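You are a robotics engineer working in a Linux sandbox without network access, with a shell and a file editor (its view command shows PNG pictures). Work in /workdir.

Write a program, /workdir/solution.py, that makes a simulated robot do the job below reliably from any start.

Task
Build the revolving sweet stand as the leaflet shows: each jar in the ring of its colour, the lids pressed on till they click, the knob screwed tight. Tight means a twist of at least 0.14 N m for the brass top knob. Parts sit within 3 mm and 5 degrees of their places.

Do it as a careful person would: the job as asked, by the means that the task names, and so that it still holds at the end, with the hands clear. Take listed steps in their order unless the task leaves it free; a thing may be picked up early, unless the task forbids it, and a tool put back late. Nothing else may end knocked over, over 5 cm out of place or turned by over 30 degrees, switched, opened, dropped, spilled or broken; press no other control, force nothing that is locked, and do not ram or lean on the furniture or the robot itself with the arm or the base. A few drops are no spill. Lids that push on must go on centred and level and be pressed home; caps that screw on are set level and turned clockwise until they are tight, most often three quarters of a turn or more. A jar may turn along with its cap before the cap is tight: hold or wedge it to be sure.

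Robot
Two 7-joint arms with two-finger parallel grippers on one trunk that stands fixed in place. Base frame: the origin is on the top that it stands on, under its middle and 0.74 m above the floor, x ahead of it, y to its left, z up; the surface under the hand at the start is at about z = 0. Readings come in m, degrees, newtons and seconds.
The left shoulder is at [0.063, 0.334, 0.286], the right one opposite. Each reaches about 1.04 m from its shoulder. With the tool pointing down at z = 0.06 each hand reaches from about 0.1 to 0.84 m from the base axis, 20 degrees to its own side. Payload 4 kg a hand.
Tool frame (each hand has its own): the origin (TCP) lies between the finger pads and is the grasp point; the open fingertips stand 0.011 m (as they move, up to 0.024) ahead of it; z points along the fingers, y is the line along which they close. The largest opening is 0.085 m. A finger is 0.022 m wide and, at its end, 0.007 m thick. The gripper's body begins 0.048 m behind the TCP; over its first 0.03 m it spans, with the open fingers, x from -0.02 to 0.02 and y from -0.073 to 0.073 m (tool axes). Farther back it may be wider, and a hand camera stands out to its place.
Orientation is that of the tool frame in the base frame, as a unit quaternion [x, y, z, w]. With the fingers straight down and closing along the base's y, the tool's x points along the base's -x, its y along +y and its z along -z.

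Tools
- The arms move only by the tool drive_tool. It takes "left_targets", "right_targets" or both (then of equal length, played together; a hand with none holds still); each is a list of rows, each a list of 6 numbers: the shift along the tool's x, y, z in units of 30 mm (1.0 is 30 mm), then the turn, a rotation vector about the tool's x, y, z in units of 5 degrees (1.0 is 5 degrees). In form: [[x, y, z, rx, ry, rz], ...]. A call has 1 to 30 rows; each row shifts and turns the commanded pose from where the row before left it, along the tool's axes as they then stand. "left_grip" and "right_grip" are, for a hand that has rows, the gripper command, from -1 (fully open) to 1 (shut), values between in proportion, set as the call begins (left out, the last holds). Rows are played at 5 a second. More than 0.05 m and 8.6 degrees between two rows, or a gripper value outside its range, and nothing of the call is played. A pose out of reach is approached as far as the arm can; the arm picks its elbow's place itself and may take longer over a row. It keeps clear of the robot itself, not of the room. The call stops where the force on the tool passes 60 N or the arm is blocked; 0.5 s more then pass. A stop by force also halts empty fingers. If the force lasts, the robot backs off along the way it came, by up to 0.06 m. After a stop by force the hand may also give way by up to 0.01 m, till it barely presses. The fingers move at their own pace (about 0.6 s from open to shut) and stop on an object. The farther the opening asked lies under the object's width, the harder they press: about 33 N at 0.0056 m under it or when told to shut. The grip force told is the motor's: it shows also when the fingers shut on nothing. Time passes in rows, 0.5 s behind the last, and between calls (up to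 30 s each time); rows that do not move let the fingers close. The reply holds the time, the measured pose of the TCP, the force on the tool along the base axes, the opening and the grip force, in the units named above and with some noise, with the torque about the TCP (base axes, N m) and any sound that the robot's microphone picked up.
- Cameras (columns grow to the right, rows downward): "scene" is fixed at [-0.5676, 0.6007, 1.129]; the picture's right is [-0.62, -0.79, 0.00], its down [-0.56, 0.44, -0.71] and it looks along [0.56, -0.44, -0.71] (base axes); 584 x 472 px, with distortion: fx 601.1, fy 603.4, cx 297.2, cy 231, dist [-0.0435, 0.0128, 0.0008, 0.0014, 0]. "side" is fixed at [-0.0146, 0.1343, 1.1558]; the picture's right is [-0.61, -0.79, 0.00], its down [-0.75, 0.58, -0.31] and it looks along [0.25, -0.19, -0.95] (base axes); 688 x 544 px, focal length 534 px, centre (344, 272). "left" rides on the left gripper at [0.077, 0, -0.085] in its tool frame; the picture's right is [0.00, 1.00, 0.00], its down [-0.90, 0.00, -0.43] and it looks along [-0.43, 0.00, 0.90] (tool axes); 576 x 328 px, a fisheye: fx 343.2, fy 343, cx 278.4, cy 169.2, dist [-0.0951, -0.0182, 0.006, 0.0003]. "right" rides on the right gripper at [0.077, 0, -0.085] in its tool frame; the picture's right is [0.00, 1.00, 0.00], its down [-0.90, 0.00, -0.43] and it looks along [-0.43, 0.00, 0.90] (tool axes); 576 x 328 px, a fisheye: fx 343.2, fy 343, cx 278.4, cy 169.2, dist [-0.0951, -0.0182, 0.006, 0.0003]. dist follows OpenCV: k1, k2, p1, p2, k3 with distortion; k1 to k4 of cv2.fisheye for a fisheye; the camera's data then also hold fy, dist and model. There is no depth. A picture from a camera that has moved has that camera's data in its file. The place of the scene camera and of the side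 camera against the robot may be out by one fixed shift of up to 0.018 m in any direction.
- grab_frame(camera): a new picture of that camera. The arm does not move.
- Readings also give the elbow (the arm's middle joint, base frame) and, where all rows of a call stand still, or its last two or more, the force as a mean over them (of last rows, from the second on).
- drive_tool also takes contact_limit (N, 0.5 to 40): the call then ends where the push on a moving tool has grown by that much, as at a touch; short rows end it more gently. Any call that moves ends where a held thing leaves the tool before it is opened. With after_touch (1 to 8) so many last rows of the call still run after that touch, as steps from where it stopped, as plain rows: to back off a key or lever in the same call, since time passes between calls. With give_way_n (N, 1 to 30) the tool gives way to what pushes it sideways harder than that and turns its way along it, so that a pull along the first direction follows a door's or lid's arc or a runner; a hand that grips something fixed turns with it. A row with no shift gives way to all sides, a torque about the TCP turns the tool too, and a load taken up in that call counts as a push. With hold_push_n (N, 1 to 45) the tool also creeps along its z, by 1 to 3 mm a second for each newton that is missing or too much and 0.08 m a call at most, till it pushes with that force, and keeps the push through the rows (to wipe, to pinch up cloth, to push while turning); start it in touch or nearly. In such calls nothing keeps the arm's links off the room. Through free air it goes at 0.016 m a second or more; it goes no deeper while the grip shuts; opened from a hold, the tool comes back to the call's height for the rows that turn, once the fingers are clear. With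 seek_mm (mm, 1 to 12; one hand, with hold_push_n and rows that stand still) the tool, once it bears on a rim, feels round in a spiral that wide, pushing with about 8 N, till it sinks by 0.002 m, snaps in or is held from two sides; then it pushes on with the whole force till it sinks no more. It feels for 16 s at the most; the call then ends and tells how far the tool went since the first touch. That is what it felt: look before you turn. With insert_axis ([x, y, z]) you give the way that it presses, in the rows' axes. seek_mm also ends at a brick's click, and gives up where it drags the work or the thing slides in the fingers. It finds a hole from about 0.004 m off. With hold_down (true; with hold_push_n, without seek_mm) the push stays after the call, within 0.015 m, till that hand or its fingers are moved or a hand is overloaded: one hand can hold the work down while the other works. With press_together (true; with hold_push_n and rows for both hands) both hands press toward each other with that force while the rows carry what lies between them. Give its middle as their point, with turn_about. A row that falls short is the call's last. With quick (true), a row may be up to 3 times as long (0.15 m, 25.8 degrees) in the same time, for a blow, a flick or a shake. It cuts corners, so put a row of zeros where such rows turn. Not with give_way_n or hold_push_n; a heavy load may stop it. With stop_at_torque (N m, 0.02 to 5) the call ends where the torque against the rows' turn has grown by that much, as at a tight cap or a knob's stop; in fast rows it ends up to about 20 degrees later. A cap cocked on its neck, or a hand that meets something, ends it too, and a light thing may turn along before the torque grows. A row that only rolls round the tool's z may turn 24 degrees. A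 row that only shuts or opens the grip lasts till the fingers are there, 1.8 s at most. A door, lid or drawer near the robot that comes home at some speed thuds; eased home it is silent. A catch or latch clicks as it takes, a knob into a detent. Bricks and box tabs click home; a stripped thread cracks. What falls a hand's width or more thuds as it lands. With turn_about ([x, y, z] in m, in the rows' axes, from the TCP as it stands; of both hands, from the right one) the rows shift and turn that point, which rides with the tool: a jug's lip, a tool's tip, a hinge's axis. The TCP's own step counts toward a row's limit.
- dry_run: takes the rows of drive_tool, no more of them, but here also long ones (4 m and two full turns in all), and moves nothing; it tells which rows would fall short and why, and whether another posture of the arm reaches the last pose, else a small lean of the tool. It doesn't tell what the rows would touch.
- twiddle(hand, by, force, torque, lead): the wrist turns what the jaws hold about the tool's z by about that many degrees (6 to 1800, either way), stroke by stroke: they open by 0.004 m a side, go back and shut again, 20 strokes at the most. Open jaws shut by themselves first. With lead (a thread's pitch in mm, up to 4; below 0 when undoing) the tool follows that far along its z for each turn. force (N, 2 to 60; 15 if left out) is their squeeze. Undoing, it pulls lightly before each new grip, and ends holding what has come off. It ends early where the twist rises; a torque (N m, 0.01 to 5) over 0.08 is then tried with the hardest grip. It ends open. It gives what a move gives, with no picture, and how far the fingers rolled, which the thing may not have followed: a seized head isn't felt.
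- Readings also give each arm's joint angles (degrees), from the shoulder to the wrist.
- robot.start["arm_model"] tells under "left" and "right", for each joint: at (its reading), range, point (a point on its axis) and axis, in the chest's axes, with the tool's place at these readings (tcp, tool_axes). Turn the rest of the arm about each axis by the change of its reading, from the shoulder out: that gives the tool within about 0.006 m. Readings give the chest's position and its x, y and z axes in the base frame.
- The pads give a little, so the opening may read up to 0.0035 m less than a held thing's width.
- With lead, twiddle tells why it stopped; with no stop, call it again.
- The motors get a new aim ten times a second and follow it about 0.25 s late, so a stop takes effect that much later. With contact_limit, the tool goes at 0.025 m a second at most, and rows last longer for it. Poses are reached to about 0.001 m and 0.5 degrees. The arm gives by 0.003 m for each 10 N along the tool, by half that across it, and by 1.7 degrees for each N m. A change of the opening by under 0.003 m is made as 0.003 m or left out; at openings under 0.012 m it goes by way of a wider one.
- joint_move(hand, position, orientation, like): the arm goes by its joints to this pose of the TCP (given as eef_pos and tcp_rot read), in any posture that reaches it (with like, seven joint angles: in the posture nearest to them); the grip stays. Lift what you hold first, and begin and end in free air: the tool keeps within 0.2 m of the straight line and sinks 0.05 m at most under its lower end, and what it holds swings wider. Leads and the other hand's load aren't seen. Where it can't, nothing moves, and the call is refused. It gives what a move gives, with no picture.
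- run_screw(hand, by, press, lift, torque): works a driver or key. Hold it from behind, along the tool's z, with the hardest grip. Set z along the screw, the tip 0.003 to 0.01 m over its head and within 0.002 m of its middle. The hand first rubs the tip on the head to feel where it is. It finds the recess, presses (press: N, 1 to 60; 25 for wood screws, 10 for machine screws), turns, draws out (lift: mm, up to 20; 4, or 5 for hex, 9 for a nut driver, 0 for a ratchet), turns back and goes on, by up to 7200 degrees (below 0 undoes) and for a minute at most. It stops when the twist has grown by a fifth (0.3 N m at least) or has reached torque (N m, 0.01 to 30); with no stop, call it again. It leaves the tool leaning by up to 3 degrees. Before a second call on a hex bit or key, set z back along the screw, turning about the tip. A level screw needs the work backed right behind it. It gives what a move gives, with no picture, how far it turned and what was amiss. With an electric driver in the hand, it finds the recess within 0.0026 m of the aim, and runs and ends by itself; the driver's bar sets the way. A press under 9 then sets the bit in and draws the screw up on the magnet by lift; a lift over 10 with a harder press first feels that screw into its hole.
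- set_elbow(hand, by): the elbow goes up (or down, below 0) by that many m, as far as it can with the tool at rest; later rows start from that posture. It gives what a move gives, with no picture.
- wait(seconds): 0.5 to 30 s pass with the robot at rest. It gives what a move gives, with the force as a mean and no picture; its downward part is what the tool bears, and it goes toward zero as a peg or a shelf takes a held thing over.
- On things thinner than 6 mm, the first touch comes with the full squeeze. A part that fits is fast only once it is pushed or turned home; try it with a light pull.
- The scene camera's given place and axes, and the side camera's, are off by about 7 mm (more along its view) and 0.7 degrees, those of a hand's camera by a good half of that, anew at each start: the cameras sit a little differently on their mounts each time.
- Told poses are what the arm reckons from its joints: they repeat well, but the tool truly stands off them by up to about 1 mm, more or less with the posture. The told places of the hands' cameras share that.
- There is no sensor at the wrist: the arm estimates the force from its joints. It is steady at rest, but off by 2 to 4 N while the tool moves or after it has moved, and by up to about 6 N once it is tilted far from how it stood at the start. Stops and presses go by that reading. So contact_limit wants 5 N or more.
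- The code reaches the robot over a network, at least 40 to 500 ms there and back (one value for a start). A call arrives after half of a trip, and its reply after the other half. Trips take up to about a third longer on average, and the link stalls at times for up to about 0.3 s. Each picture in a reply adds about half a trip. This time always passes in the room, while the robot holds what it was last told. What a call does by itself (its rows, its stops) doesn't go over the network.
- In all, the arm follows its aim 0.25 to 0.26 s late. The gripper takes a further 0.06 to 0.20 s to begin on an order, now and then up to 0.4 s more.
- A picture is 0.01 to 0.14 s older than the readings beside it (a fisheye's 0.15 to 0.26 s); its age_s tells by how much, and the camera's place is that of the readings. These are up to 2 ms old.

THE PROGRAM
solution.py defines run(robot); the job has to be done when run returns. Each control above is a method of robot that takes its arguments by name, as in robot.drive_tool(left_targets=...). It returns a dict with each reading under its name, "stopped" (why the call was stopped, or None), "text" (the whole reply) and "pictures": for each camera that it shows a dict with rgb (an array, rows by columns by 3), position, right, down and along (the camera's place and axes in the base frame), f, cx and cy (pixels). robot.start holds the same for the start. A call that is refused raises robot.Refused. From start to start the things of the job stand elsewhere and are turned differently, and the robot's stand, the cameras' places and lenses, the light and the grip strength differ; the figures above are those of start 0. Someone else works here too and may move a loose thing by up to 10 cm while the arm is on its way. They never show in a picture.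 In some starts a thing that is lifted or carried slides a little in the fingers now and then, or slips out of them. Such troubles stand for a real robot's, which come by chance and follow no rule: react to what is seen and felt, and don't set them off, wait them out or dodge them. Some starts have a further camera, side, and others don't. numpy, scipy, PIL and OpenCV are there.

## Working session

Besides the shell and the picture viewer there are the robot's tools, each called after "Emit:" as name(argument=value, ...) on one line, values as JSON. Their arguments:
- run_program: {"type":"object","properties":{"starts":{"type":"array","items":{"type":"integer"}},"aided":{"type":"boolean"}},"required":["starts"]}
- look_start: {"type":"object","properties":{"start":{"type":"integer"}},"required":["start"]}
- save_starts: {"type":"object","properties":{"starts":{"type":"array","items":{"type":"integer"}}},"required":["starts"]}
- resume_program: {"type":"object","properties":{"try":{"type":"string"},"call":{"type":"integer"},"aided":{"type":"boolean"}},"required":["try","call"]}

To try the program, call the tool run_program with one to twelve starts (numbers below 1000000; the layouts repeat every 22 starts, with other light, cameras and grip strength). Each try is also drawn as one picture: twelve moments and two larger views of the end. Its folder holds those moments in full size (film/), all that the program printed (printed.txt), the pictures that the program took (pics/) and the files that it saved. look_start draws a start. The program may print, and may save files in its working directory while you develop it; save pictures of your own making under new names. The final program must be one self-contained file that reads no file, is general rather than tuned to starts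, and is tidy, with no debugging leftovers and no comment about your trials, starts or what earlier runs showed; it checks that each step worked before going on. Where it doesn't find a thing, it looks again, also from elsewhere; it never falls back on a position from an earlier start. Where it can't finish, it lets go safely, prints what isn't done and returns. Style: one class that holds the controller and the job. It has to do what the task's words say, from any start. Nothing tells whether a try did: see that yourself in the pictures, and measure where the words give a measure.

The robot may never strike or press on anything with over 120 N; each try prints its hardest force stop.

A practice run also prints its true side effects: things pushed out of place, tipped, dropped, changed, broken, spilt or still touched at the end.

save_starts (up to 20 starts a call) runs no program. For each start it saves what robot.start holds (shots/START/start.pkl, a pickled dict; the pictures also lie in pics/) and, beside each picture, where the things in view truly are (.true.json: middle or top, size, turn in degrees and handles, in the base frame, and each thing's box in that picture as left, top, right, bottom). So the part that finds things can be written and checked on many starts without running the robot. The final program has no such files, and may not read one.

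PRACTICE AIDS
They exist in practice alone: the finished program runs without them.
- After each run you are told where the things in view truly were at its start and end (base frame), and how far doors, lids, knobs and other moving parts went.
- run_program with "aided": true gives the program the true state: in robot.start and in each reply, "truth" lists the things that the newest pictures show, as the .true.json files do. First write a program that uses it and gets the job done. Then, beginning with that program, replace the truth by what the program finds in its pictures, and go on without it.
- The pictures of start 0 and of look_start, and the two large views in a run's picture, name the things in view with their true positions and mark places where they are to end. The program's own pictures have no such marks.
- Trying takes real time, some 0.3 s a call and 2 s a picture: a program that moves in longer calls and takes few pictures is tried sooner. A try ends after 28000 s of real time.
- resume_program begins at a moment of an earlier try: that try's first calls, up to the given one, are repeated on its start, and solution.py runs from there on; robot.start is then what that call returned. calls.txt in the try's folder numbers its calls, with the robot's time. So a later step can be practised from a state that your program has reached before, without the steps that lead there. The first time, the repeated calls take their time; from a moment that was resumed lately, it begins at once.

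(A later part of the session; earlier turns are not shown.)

```bash
cd /workdir && ls -la . src dev runs && cat dev/build.sh && wc -l src/*
```

```text
.:
total 60
drwxr-xr-x  9 agent agent  4096 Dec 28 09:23 .
drwxr-xr-x 22 root  root   4096 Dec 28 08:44 ..
drwxr-xr-x  2 agent agent  4096 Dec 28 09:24 dev
drwxr-xr-x  2 agent agent  4096 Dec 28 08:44 pics
drwxr-xr-x  6 agent agent  4096 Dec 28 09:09 runs
drwxr-xr-x 28 agent agent  4096 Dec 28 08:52 shots
-rw-r--r--  1 agent agent 18400 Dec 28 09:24 solution.py
drwxr-xr-x  2 agent agent  4096 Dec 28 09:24 src
drwxr-xr-x  3 agent agent  4096 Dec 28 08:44 start0
drwxr-xr-x  2 agent agent  4096 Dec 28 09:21 v

dev:
total 116
drwxr-xr-x 2 agent agent  4096 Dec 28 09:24 .
drwxr-xr-x 9 agent agent  4096 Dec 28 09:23 ..
-rw-r--r-- 1 agent agent  3053 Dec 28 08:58 base0.py
-rwxr-xr-x 1 agent agent   167 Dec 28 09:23 build.sh
-rw-r--r-- 1 agent agent  1935 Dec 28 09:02 cam0.py
-rw-r--r-- 1 agent agent  1940 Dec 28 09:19 fit0.py
-rw-r--r-- 1 agent agent   686 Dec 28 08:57 kin0.py
-rw-r--r-- 1 agent agent   504 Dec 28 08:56 m.py
-rw-r--r-- 1 agent agent   176 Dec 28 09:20 m13.npy
-rw-r--r-- 1 agent agent   705 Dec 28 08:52 mont.py
-rw-r--r-- 1 agent agent  2696 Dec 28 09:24 offplan.py
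-rw-r--r-- 1 agent agent  1416 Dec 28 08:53 plan.py
-rw-r--r-- 1 agent agent  1008 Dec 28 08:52 summ.py
-rw-r--r-- 1 agent agent 41644 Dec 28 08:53 summ.txt
-rw-r--r-- 1 agent agent   947 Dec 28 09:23 t.py
-rw-r--r-- 1 agent agent   628 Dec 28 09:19 t2.py
-rw-r--r-- 1 agent agent  3380 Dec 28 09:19 t3.py
-rw-r--r-- 1 agent agent   947 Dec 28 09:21 t4.py
-rw-r--r-- 1 agent agent   246 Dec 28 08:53 truth.py

runs:
total 24
drwxr-xr-x 6 agent agent 4096 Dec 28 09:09 .
drwxr-xr-x 9 agent agent 4096 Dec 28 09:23 ..
drwxr-xr-x 4 agent agent 4096 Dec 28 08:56 003_start0
drwxr-xr-x 4 agent agent 4096 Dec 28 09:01 004_start13
drwxr-xr-x 4 agent agent 4096 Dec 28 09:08 005_start13
drwxr-xr-x 4 agent agent 4096 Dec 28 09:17 006_start13

src:
total 32
drwxr-xr-x 2 agent agent 4096 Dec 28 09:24 .
drwxr-xr-x 9 agent agent 4096 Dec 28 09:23 ..
-rw-r--r-- 1 agent agent 2399 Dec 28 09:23 a_head.py
-rw-r--r-- 1 agent agent 9473 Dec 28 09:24 b_kin.py
-rw-r--r-- 1 agent agent 6528 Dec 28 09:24 c_plan.py
#!/bin/bash
# usage: build.sh [extra files appended]
cd /workdir; cat src/[a-y]_*.py "$@" > solution.py; python3 -c "import ast;ast.parse(open('solution.py').read())"
   47 src/a_head.py
  187 src/b_kin.py
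  112 src/c_plan.py
  346 total
```

```bash
cd /workdir && cat src/a_head.py src/b_kin.py
```

```text
"""Builds the revolving sweet stand in the leaflet's order: washer, turntable, sign, knob, jars, lids.

Lengths are in metres and angles in radians, in the base frame unless a comment says otherwise.
"""
import itertools
from types import SimpleNamespace as Record

import cv2
import numpy as np
from scipy import ndimage
from scipy.optimize import least_squares
from scipy.spatial.transform import Rotation

HANDS = ("left", "right")
COLOURS = ("red", "green", "yellow", "brown")  # the rings, anticlockwise from above
UP = np.array([0.0, 0.0, 1.0])
DEG = np.pi / 180

FOOT_TOP, SPINDLE_TOP = 0.018, 0.182
RING_CIRCLE, RING_RADIUS, RING_FLOOR, RING_TOP = 0.064, 0.031, 0.006, 0.016
BOARD_TOP, PEG_SPAN = 0.010, 0.150

# body: upright cylinders (radius, from, to) over the part's underside. width: where it is gripped,
# at the height hold, with the pads reaching depth below that. tilts: leans of the tool, in degrees;
# the washer and the turntable need a lean at which the spindle passes beside the hand.
PARTS = {
    "foot": Record(body=[(0.075, 0, 0.012), (0.035, 0, FOOT_TOP), (0.005, 0, SPINDLE_TOP)]),
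    "washer": Record(body=[(0.016, 0, 0.004)], width=0.031, hold=0.002, depth=0.0075, tilts=(40, -52)),
    "turntable": Record(body=[(0.098, 0, RING_TOP), (0.014, 0, 0.050)], width=0.028, hold=0.038, depth=0.018,
                        tilts=(40, -52)),
    "sign": Record(body=[(0.011, 0, 0.056), (0.027, 0.056, 0.085)], width=0.053, hold=0.072, depth=0.016,
                   tilts=(0, 15, -15, 30, -30, 45, -45, -58)),
    "knob": Record(body=[(0.014, 0, 0.022)], width=0.028, hold=0.010, depth=0.007,
                   tilts=(0, 15, -15, 30, -30, -45, -58)),
    "jar": Record(body=[(0.027, 0, 0.068), (0.023, 0, 0.082)], width=0.053, hold=0.055, depth=0.018,
                  tilts=(0, 15, -15, 30, -30, 45, -45, -58)),
    "lid": Record(body=[(0.026, 0, 0.011), (0.009, 0, 0.028)], width=0.017, hold=0.022, depth=0.007,
                  tilts=(0, 15, -15, 30, -30, -45, -58)),
}

# The trunk as upright cylinders (x, y, radius, from, to): its base, bracket, pole and head.
TRUNK = ([(0, 0, 0.053, 0, 0.09)] + [(x, 0, 0.04, 0.09, 0.135) for x in (-0.075, -0.02, 0.04)]
         + [(-0.266 * (z - 0.07), 0, 0.034, z, z + 0.1) for z in np.arange(0.12, 0.7, 0.1)]
         + [(-0.15, 0, 0.11, 0.75, 0.92)])
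PARKED = np.array([0, -12, 0, 62, 0, 70, 0]) * DEG
FULL_OPENING = 0.085


# ---------------------------------------------------------------- arms and clearances

def unit(vectors):
    return vectors / np.maximum(np.linalg.norm(vectors, axis=-1, keepdims=True), 1e-12)


def wrap(angle):
    return (angle + np.pi) % (2 * np.pi) - np.pi


def level(angle):
    """Level unit vectors that point at these angles."""
    return np.stack([np.cos(angle), np.sin(angle), np.zeros(np.shape(angle))], -1)


def tool_axes(heading, tilt):
    """Axes of a tool that points down, swung by tilt toward heading. With tilt > 0 the camera is underneath."""
    heading, tilt = np.broadcast_arrays(heading, tilt)
    ahead, cos, sin = level(heading), np.cos(tilt)[..., None], np.sin(tilt)[..., None]
    return np.stack([-cos * ahead - sin * UP, np.cross(UP, ahead), sin * ahead - cos * UP], -1)


def make_arm(model, chest):
    arm = Record(at=np.array(model["at"]) * DEG, range=np.array(model["range"]) * DEG,
                 point=np.array(model["point"]) + chest, axis=unit(np.array(model["axis"])),
                 tcp=np.array(model["tcp"]) + chest, tool=Rotation.from_matrix(np.array(model["tool_axes"]).T))
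    arm.cross = [np.cross(np.eye(3), axis) for axis in arm.axis]
    points, axes, tcp, _ = forward(arm, np.zeros(7))
    arm.shoulder = np.append(points[0, :2], points[1, 2])
    arm.lengths = np.diff([points[1, 2], points[3, 2], points[5, 2], tcp[2]])
    arm.signs = np.sign(axes.sum(1))
    return arm


def forward(arm, joints):
    """Points and axes of the joints, the TCP and the tool's axes at these joint angles."""
    turn, shift, points, axes = np.zeros(joints.shape[:-1] + (3, 3)) + np.eye(3), 0, [], []
    for i, cross in enumerate(arm.cross):
        points.append(turn @ arm.point[i] + shift)
        axes.append(turn @ arm.axis[i])
        angle = (joints[..., i] - arm.at[i])[..., None, None]
        turn = turn @ (np.eye(3) + np.sin(angle) * cross + (1 - np.cos(angle)) * (cross @ cross))
        shift = points[-1] - turn @ arm.point[i]
    return np.stack(points, -2), np.stack(axes, -2), turn @ arm.tcp + shift, turn @ arm.tool.as_matrix()


def postures(arm, tcp, axes, swivel, flip):
    """Joint angles for tool poses, with the elbow swung out by swivel and the wrist bent by flip (+1 or -1)."""
    def zyz(m, side):
        return [np.arctan2(side * m[..., 1, 2], side * m[..., 0, 2]), side * np.arccos(np.clip(m[..., 2, 2], -1, 1)),
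                np.arctan2(side * m[..., 2, 1], -side * m[..., 2, 0])]

    upper, fore, hand = arm.lengths
    wrist = tcp - hand * axes[..., 2] - arm.shoulder
    span = np.clip(np.linalg.norm(wrist, axis=-1), upper - fore + 1e-3, upper + fore - 1e-4)
    along = unit(wrist)
    above = unit(UP - along[..., 2:] * along)
    out = np.cos(swivel)[..., None] * above + np.sin(swivel)[..., None] * np.cross(along, above)
    lift = np.arccos((upper ** 2 + span ** 2 - fore ** 2) / (2 * upper * span))[..., None]
    first = np.cos(lift) * along + np.sin(lift) * out
    second = unit(span[..., None] * along - upper * first)
    hinge = unit(np.cross(first, second))
    frames = [np.stack([np.cross(hinge, link), hinge, link], -1) for link in (first, second)]
    side = np.where((first * along)[..., :2].sum(-1) < 0, -1, 1)
    angles = (zyz(frames[0], side) + [np.arccos((first * second).sum(-1))]
              + zyz(np.swapaxes(frames[1], -1, -2) @ (axes * [-1, -1, 1]), flip))
    return np.stack(angles, -1) * arm.signs


def follow(arm, joints, tcps, axes):
    """Joint angles along tool paths (path, step, ...), moved by least joint motion as the robot does it.

    Also gives each path's worst miss of a pose.
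    """
    route, miss = [], 0
    for step in range(tcps.shape[1]):
        for _ in range(3):
            points, spins, tcp, tool = forward(arm, joints)
            error = np.concatenate([tcps[:, step] - tcp, np.cross(tool, axes[:, step], axis=1).sum(2) / 2], 1)
            rates = np.concatenate([np.cross(spins, tcp[:, None] - points), spins], 2)
            gram = np.swapaxes(rates, 1, 2) @ rates + 2e-4 * np.eye(6)
            joints = joints + np.clip(rates @ np.linalg.solve(gram, error[..., None]), -0.4, 0.4)[..., 0]
        route.append(joints)
        miss = np.maximum(miss, np.linalg.norm(error[:, :3], axis=1))
    return np.stack(route, 1), miss


def joint_room(arm, joints):
    """Least angle to a joint's end. The elbow's folded end counts less, since reach near the base depends on it."""
    room = np.minimum(joints - arm.range[:, 0], (arm.range[:, 1] - joints) * [1, 1, 1, 2, 1, 1, 1])
    return room.min(-1)


def fingertip(opening):
    """How far the fingertips stand ahead of the TCP."""
    return np.sqrt(0.0575 ** 2 - (opening / 2 - 0.0057) ** 2) - 0.033


def grip_point(part, tilt):
    """The point of the tool, in its own axes, that holds the part when the tool leans by tilt."""
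    sin = np.abs(np.sin(tilt))
    aside = np.clip(0.011 - part.depth / (2 * sin + 1e-9), 0, 0.011)
    back = (part.depth - (0.011 - aside) * sin) / np.cos(tilt)
    return np.stack([np.sign(tilt) * aside, 0 * aside, fingertip(part.width) - back], -1)


def hand_balls(opening):
    """Balls (x, y, z, radius) that cover a hand, in the tool's axes. The first eight are the pads."""
    half, tip, shut = opening / 2, fingertip(opening), FULL_OPENING - opening
    root, knuckle = np.array([half + 0.014, tip - 0.05]), np.array([0.058 - 0.1 * shut, 0.28 * shut - 0.087])
    sides = list(itertools.product((-1, 1), (-1, 1)))
    balls = [(0.005 * i, j * (half + 0.006), tip - back, 0.007) for back in (0.006, 0.024) for i, j in sides]
    balls += [(0.007 * i, j * y, z, 0.014) for y, z in (root, (root + knuckle) / 2, knuckle) for i, j in sides]
    balls += [(0, y, z, 0.02) for y, z in ((-0.012, -0.069), (0.012, -0.069), (-0.025, -0.092), (0.025, -0.092))]
    balls += [(0, 0, -z, 0.041) for z in (0.13, 0.165, 0.205, 0.245)] + [(0, 0, -z, 0.052) for z in (0.28, 0.31)]
    balls += [(-0.045, y, z, 0.014) for y in (-0.008, 0.008) for z in (-0.094, -0.113)]
    balls += [(0.081, 0, -0.101, 0.021)] + [(0.06, y, -0.156, 0.021) for y in (-0.03, 0, 0.03)]
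    return np.array(balls)


def carried_balls(part):
    """Balls that cover a part, about its grip point."""
    balls = []
    for radius, low, high in part.body:
        if radius > 0.04:
            balls += [(*(level(a) * (radius - 0.012) + UP * (low + high) / 2), 0.016) for a in np.arange(16) * np.pi / 8]
        else:
            rise = min(radius * 0.6, (high - low) / 2)
            balls += [(0, 0, z, radius * 1.1) for z in (low + rise, high - rise)]
    return np.array(balls) - [0, 0, part.hold, 0]


def placed(balls, tcp, axes):
    return tcp[..., None, :] + balls[:, :3] @ np.swapaxes(axes, -1, -2)


def link_balls(points):
    """Centres of balls along the upper arm and the forearm."""
    shares = np.array([0.25, 0.5, 0.75, 1.0])[:, None]
    shoulder, elbow, wrist = (points[..., i, None, :] for i in (1, 3, 5))
    return np.concatenate([shoulder + shares * (elbow - shoulder), elbow + 0.8 * shares * (wrist - elbow)], -2)


def gaps(centres, radii, room):
    """Free distance from each ball to the cylinders, the wall and the leaflet of a room."""
    x, y, z = (centres[..., i, None].astype(np.float32) for i in range(3))
    cx, cy, radius, low, high = room.cylinders.astype(np.float32).T
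    aside, over = np.hypot(x - cx, y - cy) - radius, np.maximum(low - z, z - high)
    gap = np.where((aside > 0) & (over > 0), np.hypot(aside, over), np.maximum(aside, over)).min(-1)
    for faces in room.solids:
        gap = np.minimum(gap, (centres @ faces[:, :3].T + faces[:, 3]).max(-1))
    return gap - radii


def hand_gap(balls, tcp, axes, room):
    """Least free distance round a hand. The pads may come down to the table, the rest may not."""
    centres = placed(balls, tcp, axes)
    return np.minimum(gaps(centres, balls[:, 3], room).min(-1), (centres[..., 2] - balls[:, 3])[..., 8:].min(-1))


def arm_gap(arm, joints, room):
    """Least free distance round an arm's links, and between its hand and its own upper arm."""
    points, _, tcp, axes = forward(arm, joints)
    links, hand = link_balls(points), hand_balls(FULL_OPENING)[8:]
    own = np.linalg.norm(placed(hand, tcp, axes)[..., None, :] - links[..., None, :3, :], axis=-1).min(-1) - hand[:, 3]
    links = links[..., 1:, :]
    return np.minimum(np.minimum(gaps(links, 0.05, room), links[..., 2] - 0.05).min(-1), own.min(-1) - 0.055)


def leaflet_faces(centre, facing):
    """The leaflet and its prop as the faces (normal, offset) of a wedge; facing is the way that its front looks."""
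    front, side = level(facing), level(facing + np.pi / 2)
    normals = np.array([0.891 * front + 0.454 * UP, -0.98 * front + 0.2 * UP, side, -side, UP])
    corners = centre + np.array([0.097 * front, -0.105 * front, 0.212 * side, -0.212 * side, 0.268 * UP])
    return np.column_stack([normals, -(normals * corners).sum(1)])


def swing(shoulder, start, end, steps):
    """Points from start to end that curve round the shoulder where the straight way would pass close to it."""
    shares = np.linspace(0, 1, steps + 1)[1:, None]
    points = start[..., None, :] + shares * (end - start)[..., None, :]
    ends = [np.linalg.norm((p - shoulder)[..., :2], axis=-1) for p in (start, end)]
    flat = (points - shoulder) * [1, 1, 0]
    short = np.minimum(np.minimum(*ends), 0.33)[..., None] - np.linalg.norm(flat, axis=-1)
    return points + unit(flat) * np.maximum(short, 0)[..., None]
```

```bash
cd /workdir && cat src/c_plan.py dev/offplan.py dev/base0.py dev/truth.py
```

```text
# ---------------------------------------------------------------- planning a pick and a carry

def worry(value, least, ample):
    """Cost of a margin: nothing when it is ample, rising as it shrinks, endless under the least."""
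    return np.where(value < least, np.inf, 3 * np.maximum(1 - value / ample, 0) ** 2)


def posture_cost(arm, joints):
    """Cost of standing near a joint's end, with a straight wrist or with a stretched elbow."""
    return (worry(joint_room(arm, joints), 4 * DEG, 28 * DEG) + 0.3 * worry(np.abs(joints[..., 5]), 0, 25 * DEG)
            + 0.5 * worry(joints[..., 3], 14 * DEG, 40 * DEG))


def best_postures(arm, tcp, axes, room, keep=1):
    """The best few postures for each tool pose, and their costs."""
    swivel, flip = (v.ravel() for v in np.meshgrid(np.array([0, 15, -15, 32, -32, 55, -55]) * DEG, (1, -1)))
    joints = postures(arm, tcp[:, None], axes[:, None], swivel, flip)
    span = np.linalg.norm(tcp - arm.lengths[2] * axes[..., 2] - arm.shoulder, axis=-1)
    cost = posture_cost(arm, joints) + 0.6 * np.abs(swivel) + np.where(span > arm.lengths[:2].sum(), np.inf, 0)[:, None]
    fine = np.isfinite(cost)
    cost[fine] += worry(arm_gap(arm, joints[fine], room), 0.008, 0.04)
    order = np.argsort(cost, axis=1)[:, :keep]
    return np.take_along_axis(joints, order[..., None], 1), np.take_along_axis(cost, order, 1)


def line(start, end, steps):
    return start[..., None, :] + np.linspace(0, 1, steps + 1)[1:, None] * (end - start)[..., None, :]


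def at_height(points, height):
    return points + UP * np.asarray(height - points[..., 2])[..., None]


def approach(tcp, axes):
    """Where a hand waits over a grasp, and where it takes its close look."""
    look = tcp - 0.05 * axes[..., 2] + 0.012 * UP
    return at_height(look, np.maximum(look[..., 2], 0.23)), look


def ends(arm, part, spots, tilts, room, opening, picking, keep):
    """All ways to have the hand at a part that stands at one of the spots, with their costs."""
    spot, tilt, heading = (v.ravel() for v in np.meshgrid(np.arange(len(spots)), np.array(tilts) * DEG,
                                                          np.arange(24) * 15 * DEG))
    axes = tool_axes(heading, tilt)
    tcp = spots[spot] + part.hold * UP - (axes @ grip_point(part, tilt)[..., None])[..., 0]
    path = tcp[:, None] + np.array([0.004, 0.025, 0.05, 0.075, 0.1, 0.13])[:, None] * UP
    if picking:
        above, look = approach(tcp, axes)
        path = np.concatenate([path, line(tcp, look, 3), line(look, above, 4)], 1)
    cost = worry(hand_gap(hand_balls(opening), path, axes[:, None], room).min(1), 0.003, 0.022)
    index = np.flatnonzero(np.isfinite(cost))
    joints, strain = best_postures(arm, tcp[index], axes[index], room, keep)
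    index, cost = np.repeat(index, keep), (cost[index, None] + strain).ravel()
    fine = np.isfinite(cost)
    index = index[fine]
    return Record(spot=spot[index], tilt=tilt[index], heading=heading[index], tcp=tcp[index], cost=cost[fine],
                  joints=joints.reshape(-1, 7)[fine])


def carry_path(arm, start, end, height, heading, turn, tilt):
    """TCPs and axes of carries: up to the height, round by turn, and down. Step 4 is the top, step 20 the hover."""
    top, hover = at_height(start, np.maximum(height, start[..., 2])), at_height(end, height)
    tcps = np.concatenate([line(start, top, 5), swing(arm.shoulder, top, hover, 16), line(hover, end, 4)], -2)
    shares = np.concatenate([np.zeros(5), np.linspace(0, 1, 17)[1:], np.ones(4)])
    return tcps, tool_axes(heading[..., None] + turn[..., None] * shares, tilt[..., None])


def route_cost(arm, joints, tcps, axes):
    """Cost of the arm's postures along tool paths that begin at these joint angles, and the postures."""
    route, miss = follow(arm, joints, tcps, axes)
    jump = np.abs(np.diff(route, axis=1)).max((1, 2))
    cost = (worry(joint_room(arm, route).min(1), 4 * DEG, 25 * DEG) + worry(50 * DEG - jump, 0, 30 * DEG)
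            + posture_cost(arm, route[:, -1]))
    return np.where(miss > 0.002, np.inf, cost), route


def plan_carries(arm, part, starts, finishes, heights, room, count=240):
    """Carries from one of the starts to one of the finishes at the same tilt, cheapest first."""
    first, last, height, round_about = (v.ravel() for v in np.meshgrid(
        np.arange(len(starts.cost)), np.arange(len(finishes.cost)), heights, (False, True)))
    same = np.abs(starts.tilt[first] - finishes.tilt[last]) < 1e-3
    first, last, height, round_about = first[same], last[same], height[same], round_about[same]
    bearings = [np.arctan2(*(p - arm.shoulder)[:, 1::-1].T) for p in (starts.tcp[first], finishes.tcp[last])]
    sweep = wrap(bearings[1] - bearings[0])
    twist = wrap(finishes.heading[last] - starts.heading[first] - sweep)
    twist -= round_about * np.sign(twist) * 2 * np.pi
    cost = starts.cost[first] + finishes.cost[last] + 0.2 * np.abs(twist) + 4 * (height - min(heights))
    chance = np.random.default_rng(0).exponential(size=len(cost))
    index = np.argsort(np.log(chance) + 2.5 * cost)[:count]  # the cheap ones, with some variety
    if not len(index):
        return []
    first, last, height, turn, cost = first[index], last[index], height[index], (twist + sweep)[index], cost[index]
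    start, end, tilt = starts.tcp[first], finishes.tcp[last], starts.tilt[first]
    grips = grip_point(part, tilt)
    height = height + part.hold - (tool_axes(0.0, tilt) @ grips[..., None])[:, 2, 0]
    tcps, axes = carry_path(arm, start, end, np.maximum(height, end[:, 2] + 0.01), starts.heading[first], turn, tilt)
    strain, route = route_cost(arm, starts.joints[first], tcps, axes)
    cost = cost + strain
    plans, load = [], carried_balls(part)
    for i in np.argsort(cost):
        if not np.isfinite(cost[i]) or len(plans) >= 12:
            break
        centres = (tcps[i] + axes[i] @ grips[i])[4:21, None] + load[:, :3]
        gap = min(hand_gap(hand_balls(part.width), tcps[i, 2:22], axes[i, 2:22], room).min(),
                  gaps(centres, load[:, 3], room).min() + 0.008, arm_gap(arm, route[i], room).min() - 0.004)
        if gap > 0.004:
            plans.append(Record(cost=cost[i] + worry(gap, 0, 0.02), tilt=tilt[i], heading=starts.heading[first[i]],
                                turn=turn[i], tcp=start[i], joints=starts.joints[first[i]], end=end[i], gap=gap,
                                spot=finishes.spot[last[i]], height=tcps[i, 20, 2], route=route[i]))
    return sorted(plans, key=lambda plan: plan.cost)

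import sys,time;sys.path.insert(0,'/workdir');sys.path.insert(0,'/workdir/dev')
from solution import *;import pickle
from truth import truth
np.set_printoptions(precision=3,suppress=True,linewidth=170)
WALL={0:.69,5:.47,7:.46,15:.44}
def world(s):
    th=[];ex=[]
    for t in truth(s):
        n=t['name'];at=np.r_[t['centre'][:2],t['foot_top_z'][0]];yaw=t['yaw']*DEG
        if 'leaflet' in n: leaf=(np.r_[at[:2],0],yaw-np.pi/2);continue
        if 'board' in n: continue
        k=n.split()[-1];th.append(Record(kind=k,at=at,yaw=yaw,colour=n.split()[0]))
        if k=='washer':
            d=level(yaw+np.pi/2)
            ex+=[(*(at+d*u)[:2],.04,0,.01) for u in np.linspace(0,.15,5)]+[(*(at+d*.15)[:2],.005,0,.045)]
    n=level(np.round(leaf[1]/(np.pi/2))*np.pi/2);w=WALL.get(s,-(leaf[0]@n)+.11)
    return th,ex,[leaflet_faces(*leaf),np.array([[*n,w]])]
def room(arms,h,th,ex,sol,skip):
    c=list(TRUNK)+ex
    for t in th:
        if t is not skip: c+=[(*t.at[:2],r,t.at[2]+a,t.at[2]+b) for r,a,b in PARTS[t.kind].body]
    for g,a in arms.items():
        if g!=h:
            P,_,tcp,ax=forward(a,PARKED);B=hand_balls(.085)[[20,24,26,28]]
            c+=[(x,y,.06,z-.06,z+.06) for x,y,z in np.r_[link_balls(P),placed(B,tcp,ax)]]+[(*a.shoulder[:2],.055,0,.34)]
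    own=Record(cylinders=np.array(c+[(*arms[h].shoulder[:2],.05,0,.33)]),solids=sol)
    return own
if __name__=='__main__':
  for s in map(int,sys.argv[1:]):
    d=pickle.load(open(f'shots/{s}/start.pkl','rb'));arms={h:make_arm(d['arm_model'][h],np.array(d['chest position'])) for h in HANDS}
    th,ex,sol=world(s);g=lambda k:[t for t in th if t.kind==k];F=g('foot')[0].at;out=[];t0=time.time();yaw=0
    jobs=[('washer',.025),('turntable',.022),('sign',.072),('knob',.16)]+[('jar',.028)]*4+[('lid',.102)]*4
    for j,(k,z) in enumerate(jobs):
        t=g(k)[j%4 if j>3 else 0];part=PARTS[k];goal=F+UP*z
        if j>3: goal=goal+RING_CIRCLE*level(yaw+(COLOURS.index(g('jar')[j%4].colour))*np.pi/2)
        best=[]
        for h in HANDS:
            rm=room(arms,h,th,ex,sol,t);tl=(0,) if k=='knob' else part.tilts
            a=ends(arms[h],part,t.at[None],tl,rm,min(part.width+.022,.085),True,2);b=ends(arms[h],part,goal[None],tl,rm,part.width+.01,False,1)
            a.cost+=.6*abs(a.tilt)
            for p in plan_carries(arms[h],part,a,b,{'jar':(.13,.21),'lid':(.15,.21)}.get(k,(.205,)),rm)[:1]: best.append((p.cost,h,p))
        if best:
            c,h,p=min(best,key=lambda b:b[0]);out.append('%s:%s%+d %.1f'%(k[:2],h[0],p.tilt/DEG,c))
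            if k=='turntable': yaw=t.yaw+np.pi/4+p.turn
        else: out.append(k[:2]+':NONE')
        t.at=goal
    print(s,' '.join(out),'%.0fs'%(time.time()-t0),flush=True)
import numpy as np, time, os
from scipy.spatial.transform import Rotation as Rot
def toolR(yaw, tilt):
    # yaw 0, tilt 0: fingers down, tool x = -base x ; tilt>0 points fingers toward heading
    return (Rot.from_euler('z',yaw,degrees=True)*Rot.from_euler('y',-tilt,degrees=True)).as_matrix()@np.diag([-1.,1,-1])
class B:
    def __init__(s,robot):
        s.r=robot; s.o=robot.start
    def pose(s,h): return np.array(s.o[h+'_eef_pos']),Rot.from_quat(s.o[h+'_tcp_rot']).as_matrix()
    def move(s,h,p,R=None,step=0.04,astep=7,**kw):
        p0,R0=s.pose(h); p=np.array(p,float)
        if R is None: R=R0
        w=Rot.from_matrix(R0.T@R).as_rotvec()
        n=max(1,int(np.ceil(max(np.linalg.norm(p-p0)/step,np.degrees(np.linalg.norm(w))/astep))))
        rows=[]
        for i in range(n):
            Ri=R0@Rot.from_rotvec(w*i/n).as_matrix()
            rows.append([*(Ri.T@(p-p0)/n/0.03),*(np.degrees(w)/n/5)])
        for i in range(0,n,30):
            s.o=s.r.drive_tool(**{h+'_targets':[[float(v) for v in r] for r in rows[i:i+30]]},**kw)
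        q,Q=s.pose(h)
        print(h,'move',np.round(p,4),'err mm',np.round((q-p)*1000,1),'deg',round(np.degrees(Rot.from_matrix(Q.T@R).magnitude()),2),s.o['stopped'],s.o[h+'_joint angles'],s.o[h+'_force'],'t',s.o['clock'],list(s.o.get('pictures',{})))
        return s.o
    def look(s,h,campos,R):
        s.move(h,np.array(campos)-R@np.array([0.077,0,-0.085]),R)
        return s.r.grab_frame(camera=h)
L1,L2,L3=0.4209,0.3143,0.3095
SG={'left':np.array([-1,1,1,1,1,1,1.]),'right':np.array([1,1,-1,1,-1,1,-1.])}
SH={'left':np.array([0.06,0.33,0.2858]),'right':np.array([0.06,-0.33,0.2858])}
LIM=np.array([175,126,175,145,175,117,175.])
def ik(h,p,R):
    out=[]
    w=np.array(p)-L3*R[:,2]-SH[h]; d=np.linalg.norm(w)
    c=(d*d-L1*L1-L2*L2)/(2*L1*L2)
    if abs(c)>1: return out
    a4=np.arccos(c); u=w/d; v=np.array([0,0,1.])-u[2]*u; v/=np.linalg.norm(v); k=np.cross(u,v)
    al=np.arccos((L1*L1+d*d-L2*L2)/(2*L1*d))
    for sw in np.radians([0,15,-15,30,-30,45,-45]):
        e=np.cos(al)*u+np.sin(al)*(np.cos(sw)*v+np.sin(sw)*k)
        f=(w-L1*e)/L2; y=np.cross(e,f); y/=np.linalg.norm(y)
        R3=np.c_[np.cross(y,e),y,e]; a=Rot.from_matrix(R3).as_euler('ZYZ')
        R4=np.c_[np.cross(y,f),y,f]; b=Rot.from_matrix(R4.T@R@np.diag([-1.,-1,1])).as_euler('ZYZ')
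        for bb in (b,np.array([b[0]+np.pi,-b[1],b[2]+np.pi])):
            q=(np.degrees(np.r_[a,a4,bb])*SG[h]+180)%360-180
            out.append(((LIM-abs(q)).min()-abs(np.degrees(sw))*0.2,q))
    out.sort(key=lambda t:-t[0])
    return out
def jm(s,h,p,R):
    q=ik(h,p,R)[0][1]
    s.o=s.r.joint_move(hand=h,position=[float(v) for v in p],orientation=[float(v) for v in Rot.from_matrix(R).as_quat()],like=[float(v) for v in q])
    print('jm',h,np.round(p,3),np.round(q),s.o[h+'_joint angles'],s.o[h+'_eef_pos'],s.o['clock'],s.o['stopped'])
B.jm=jm
def grip(s,h,g):
    s.o=s.r.drive_tool(**{h+'_targets':[[0]*6],h+'_grip':g}); print('grip',g,s.o[h+'_opening'],s.o[h+'_finger_force'])
B.grip=grip
CAM=np.array([0.077,0,-0.085])
import json,glob
def truth(s):
    T={}
    for f in sorted(glob.glob(f'/workdir/shots/{s}/pics/*.true.json')):
        for t in json.load(open(f))['things']:
            T.setdefault((t['name'],tuple(t['centre'])),t)
    return list(T.values())
```

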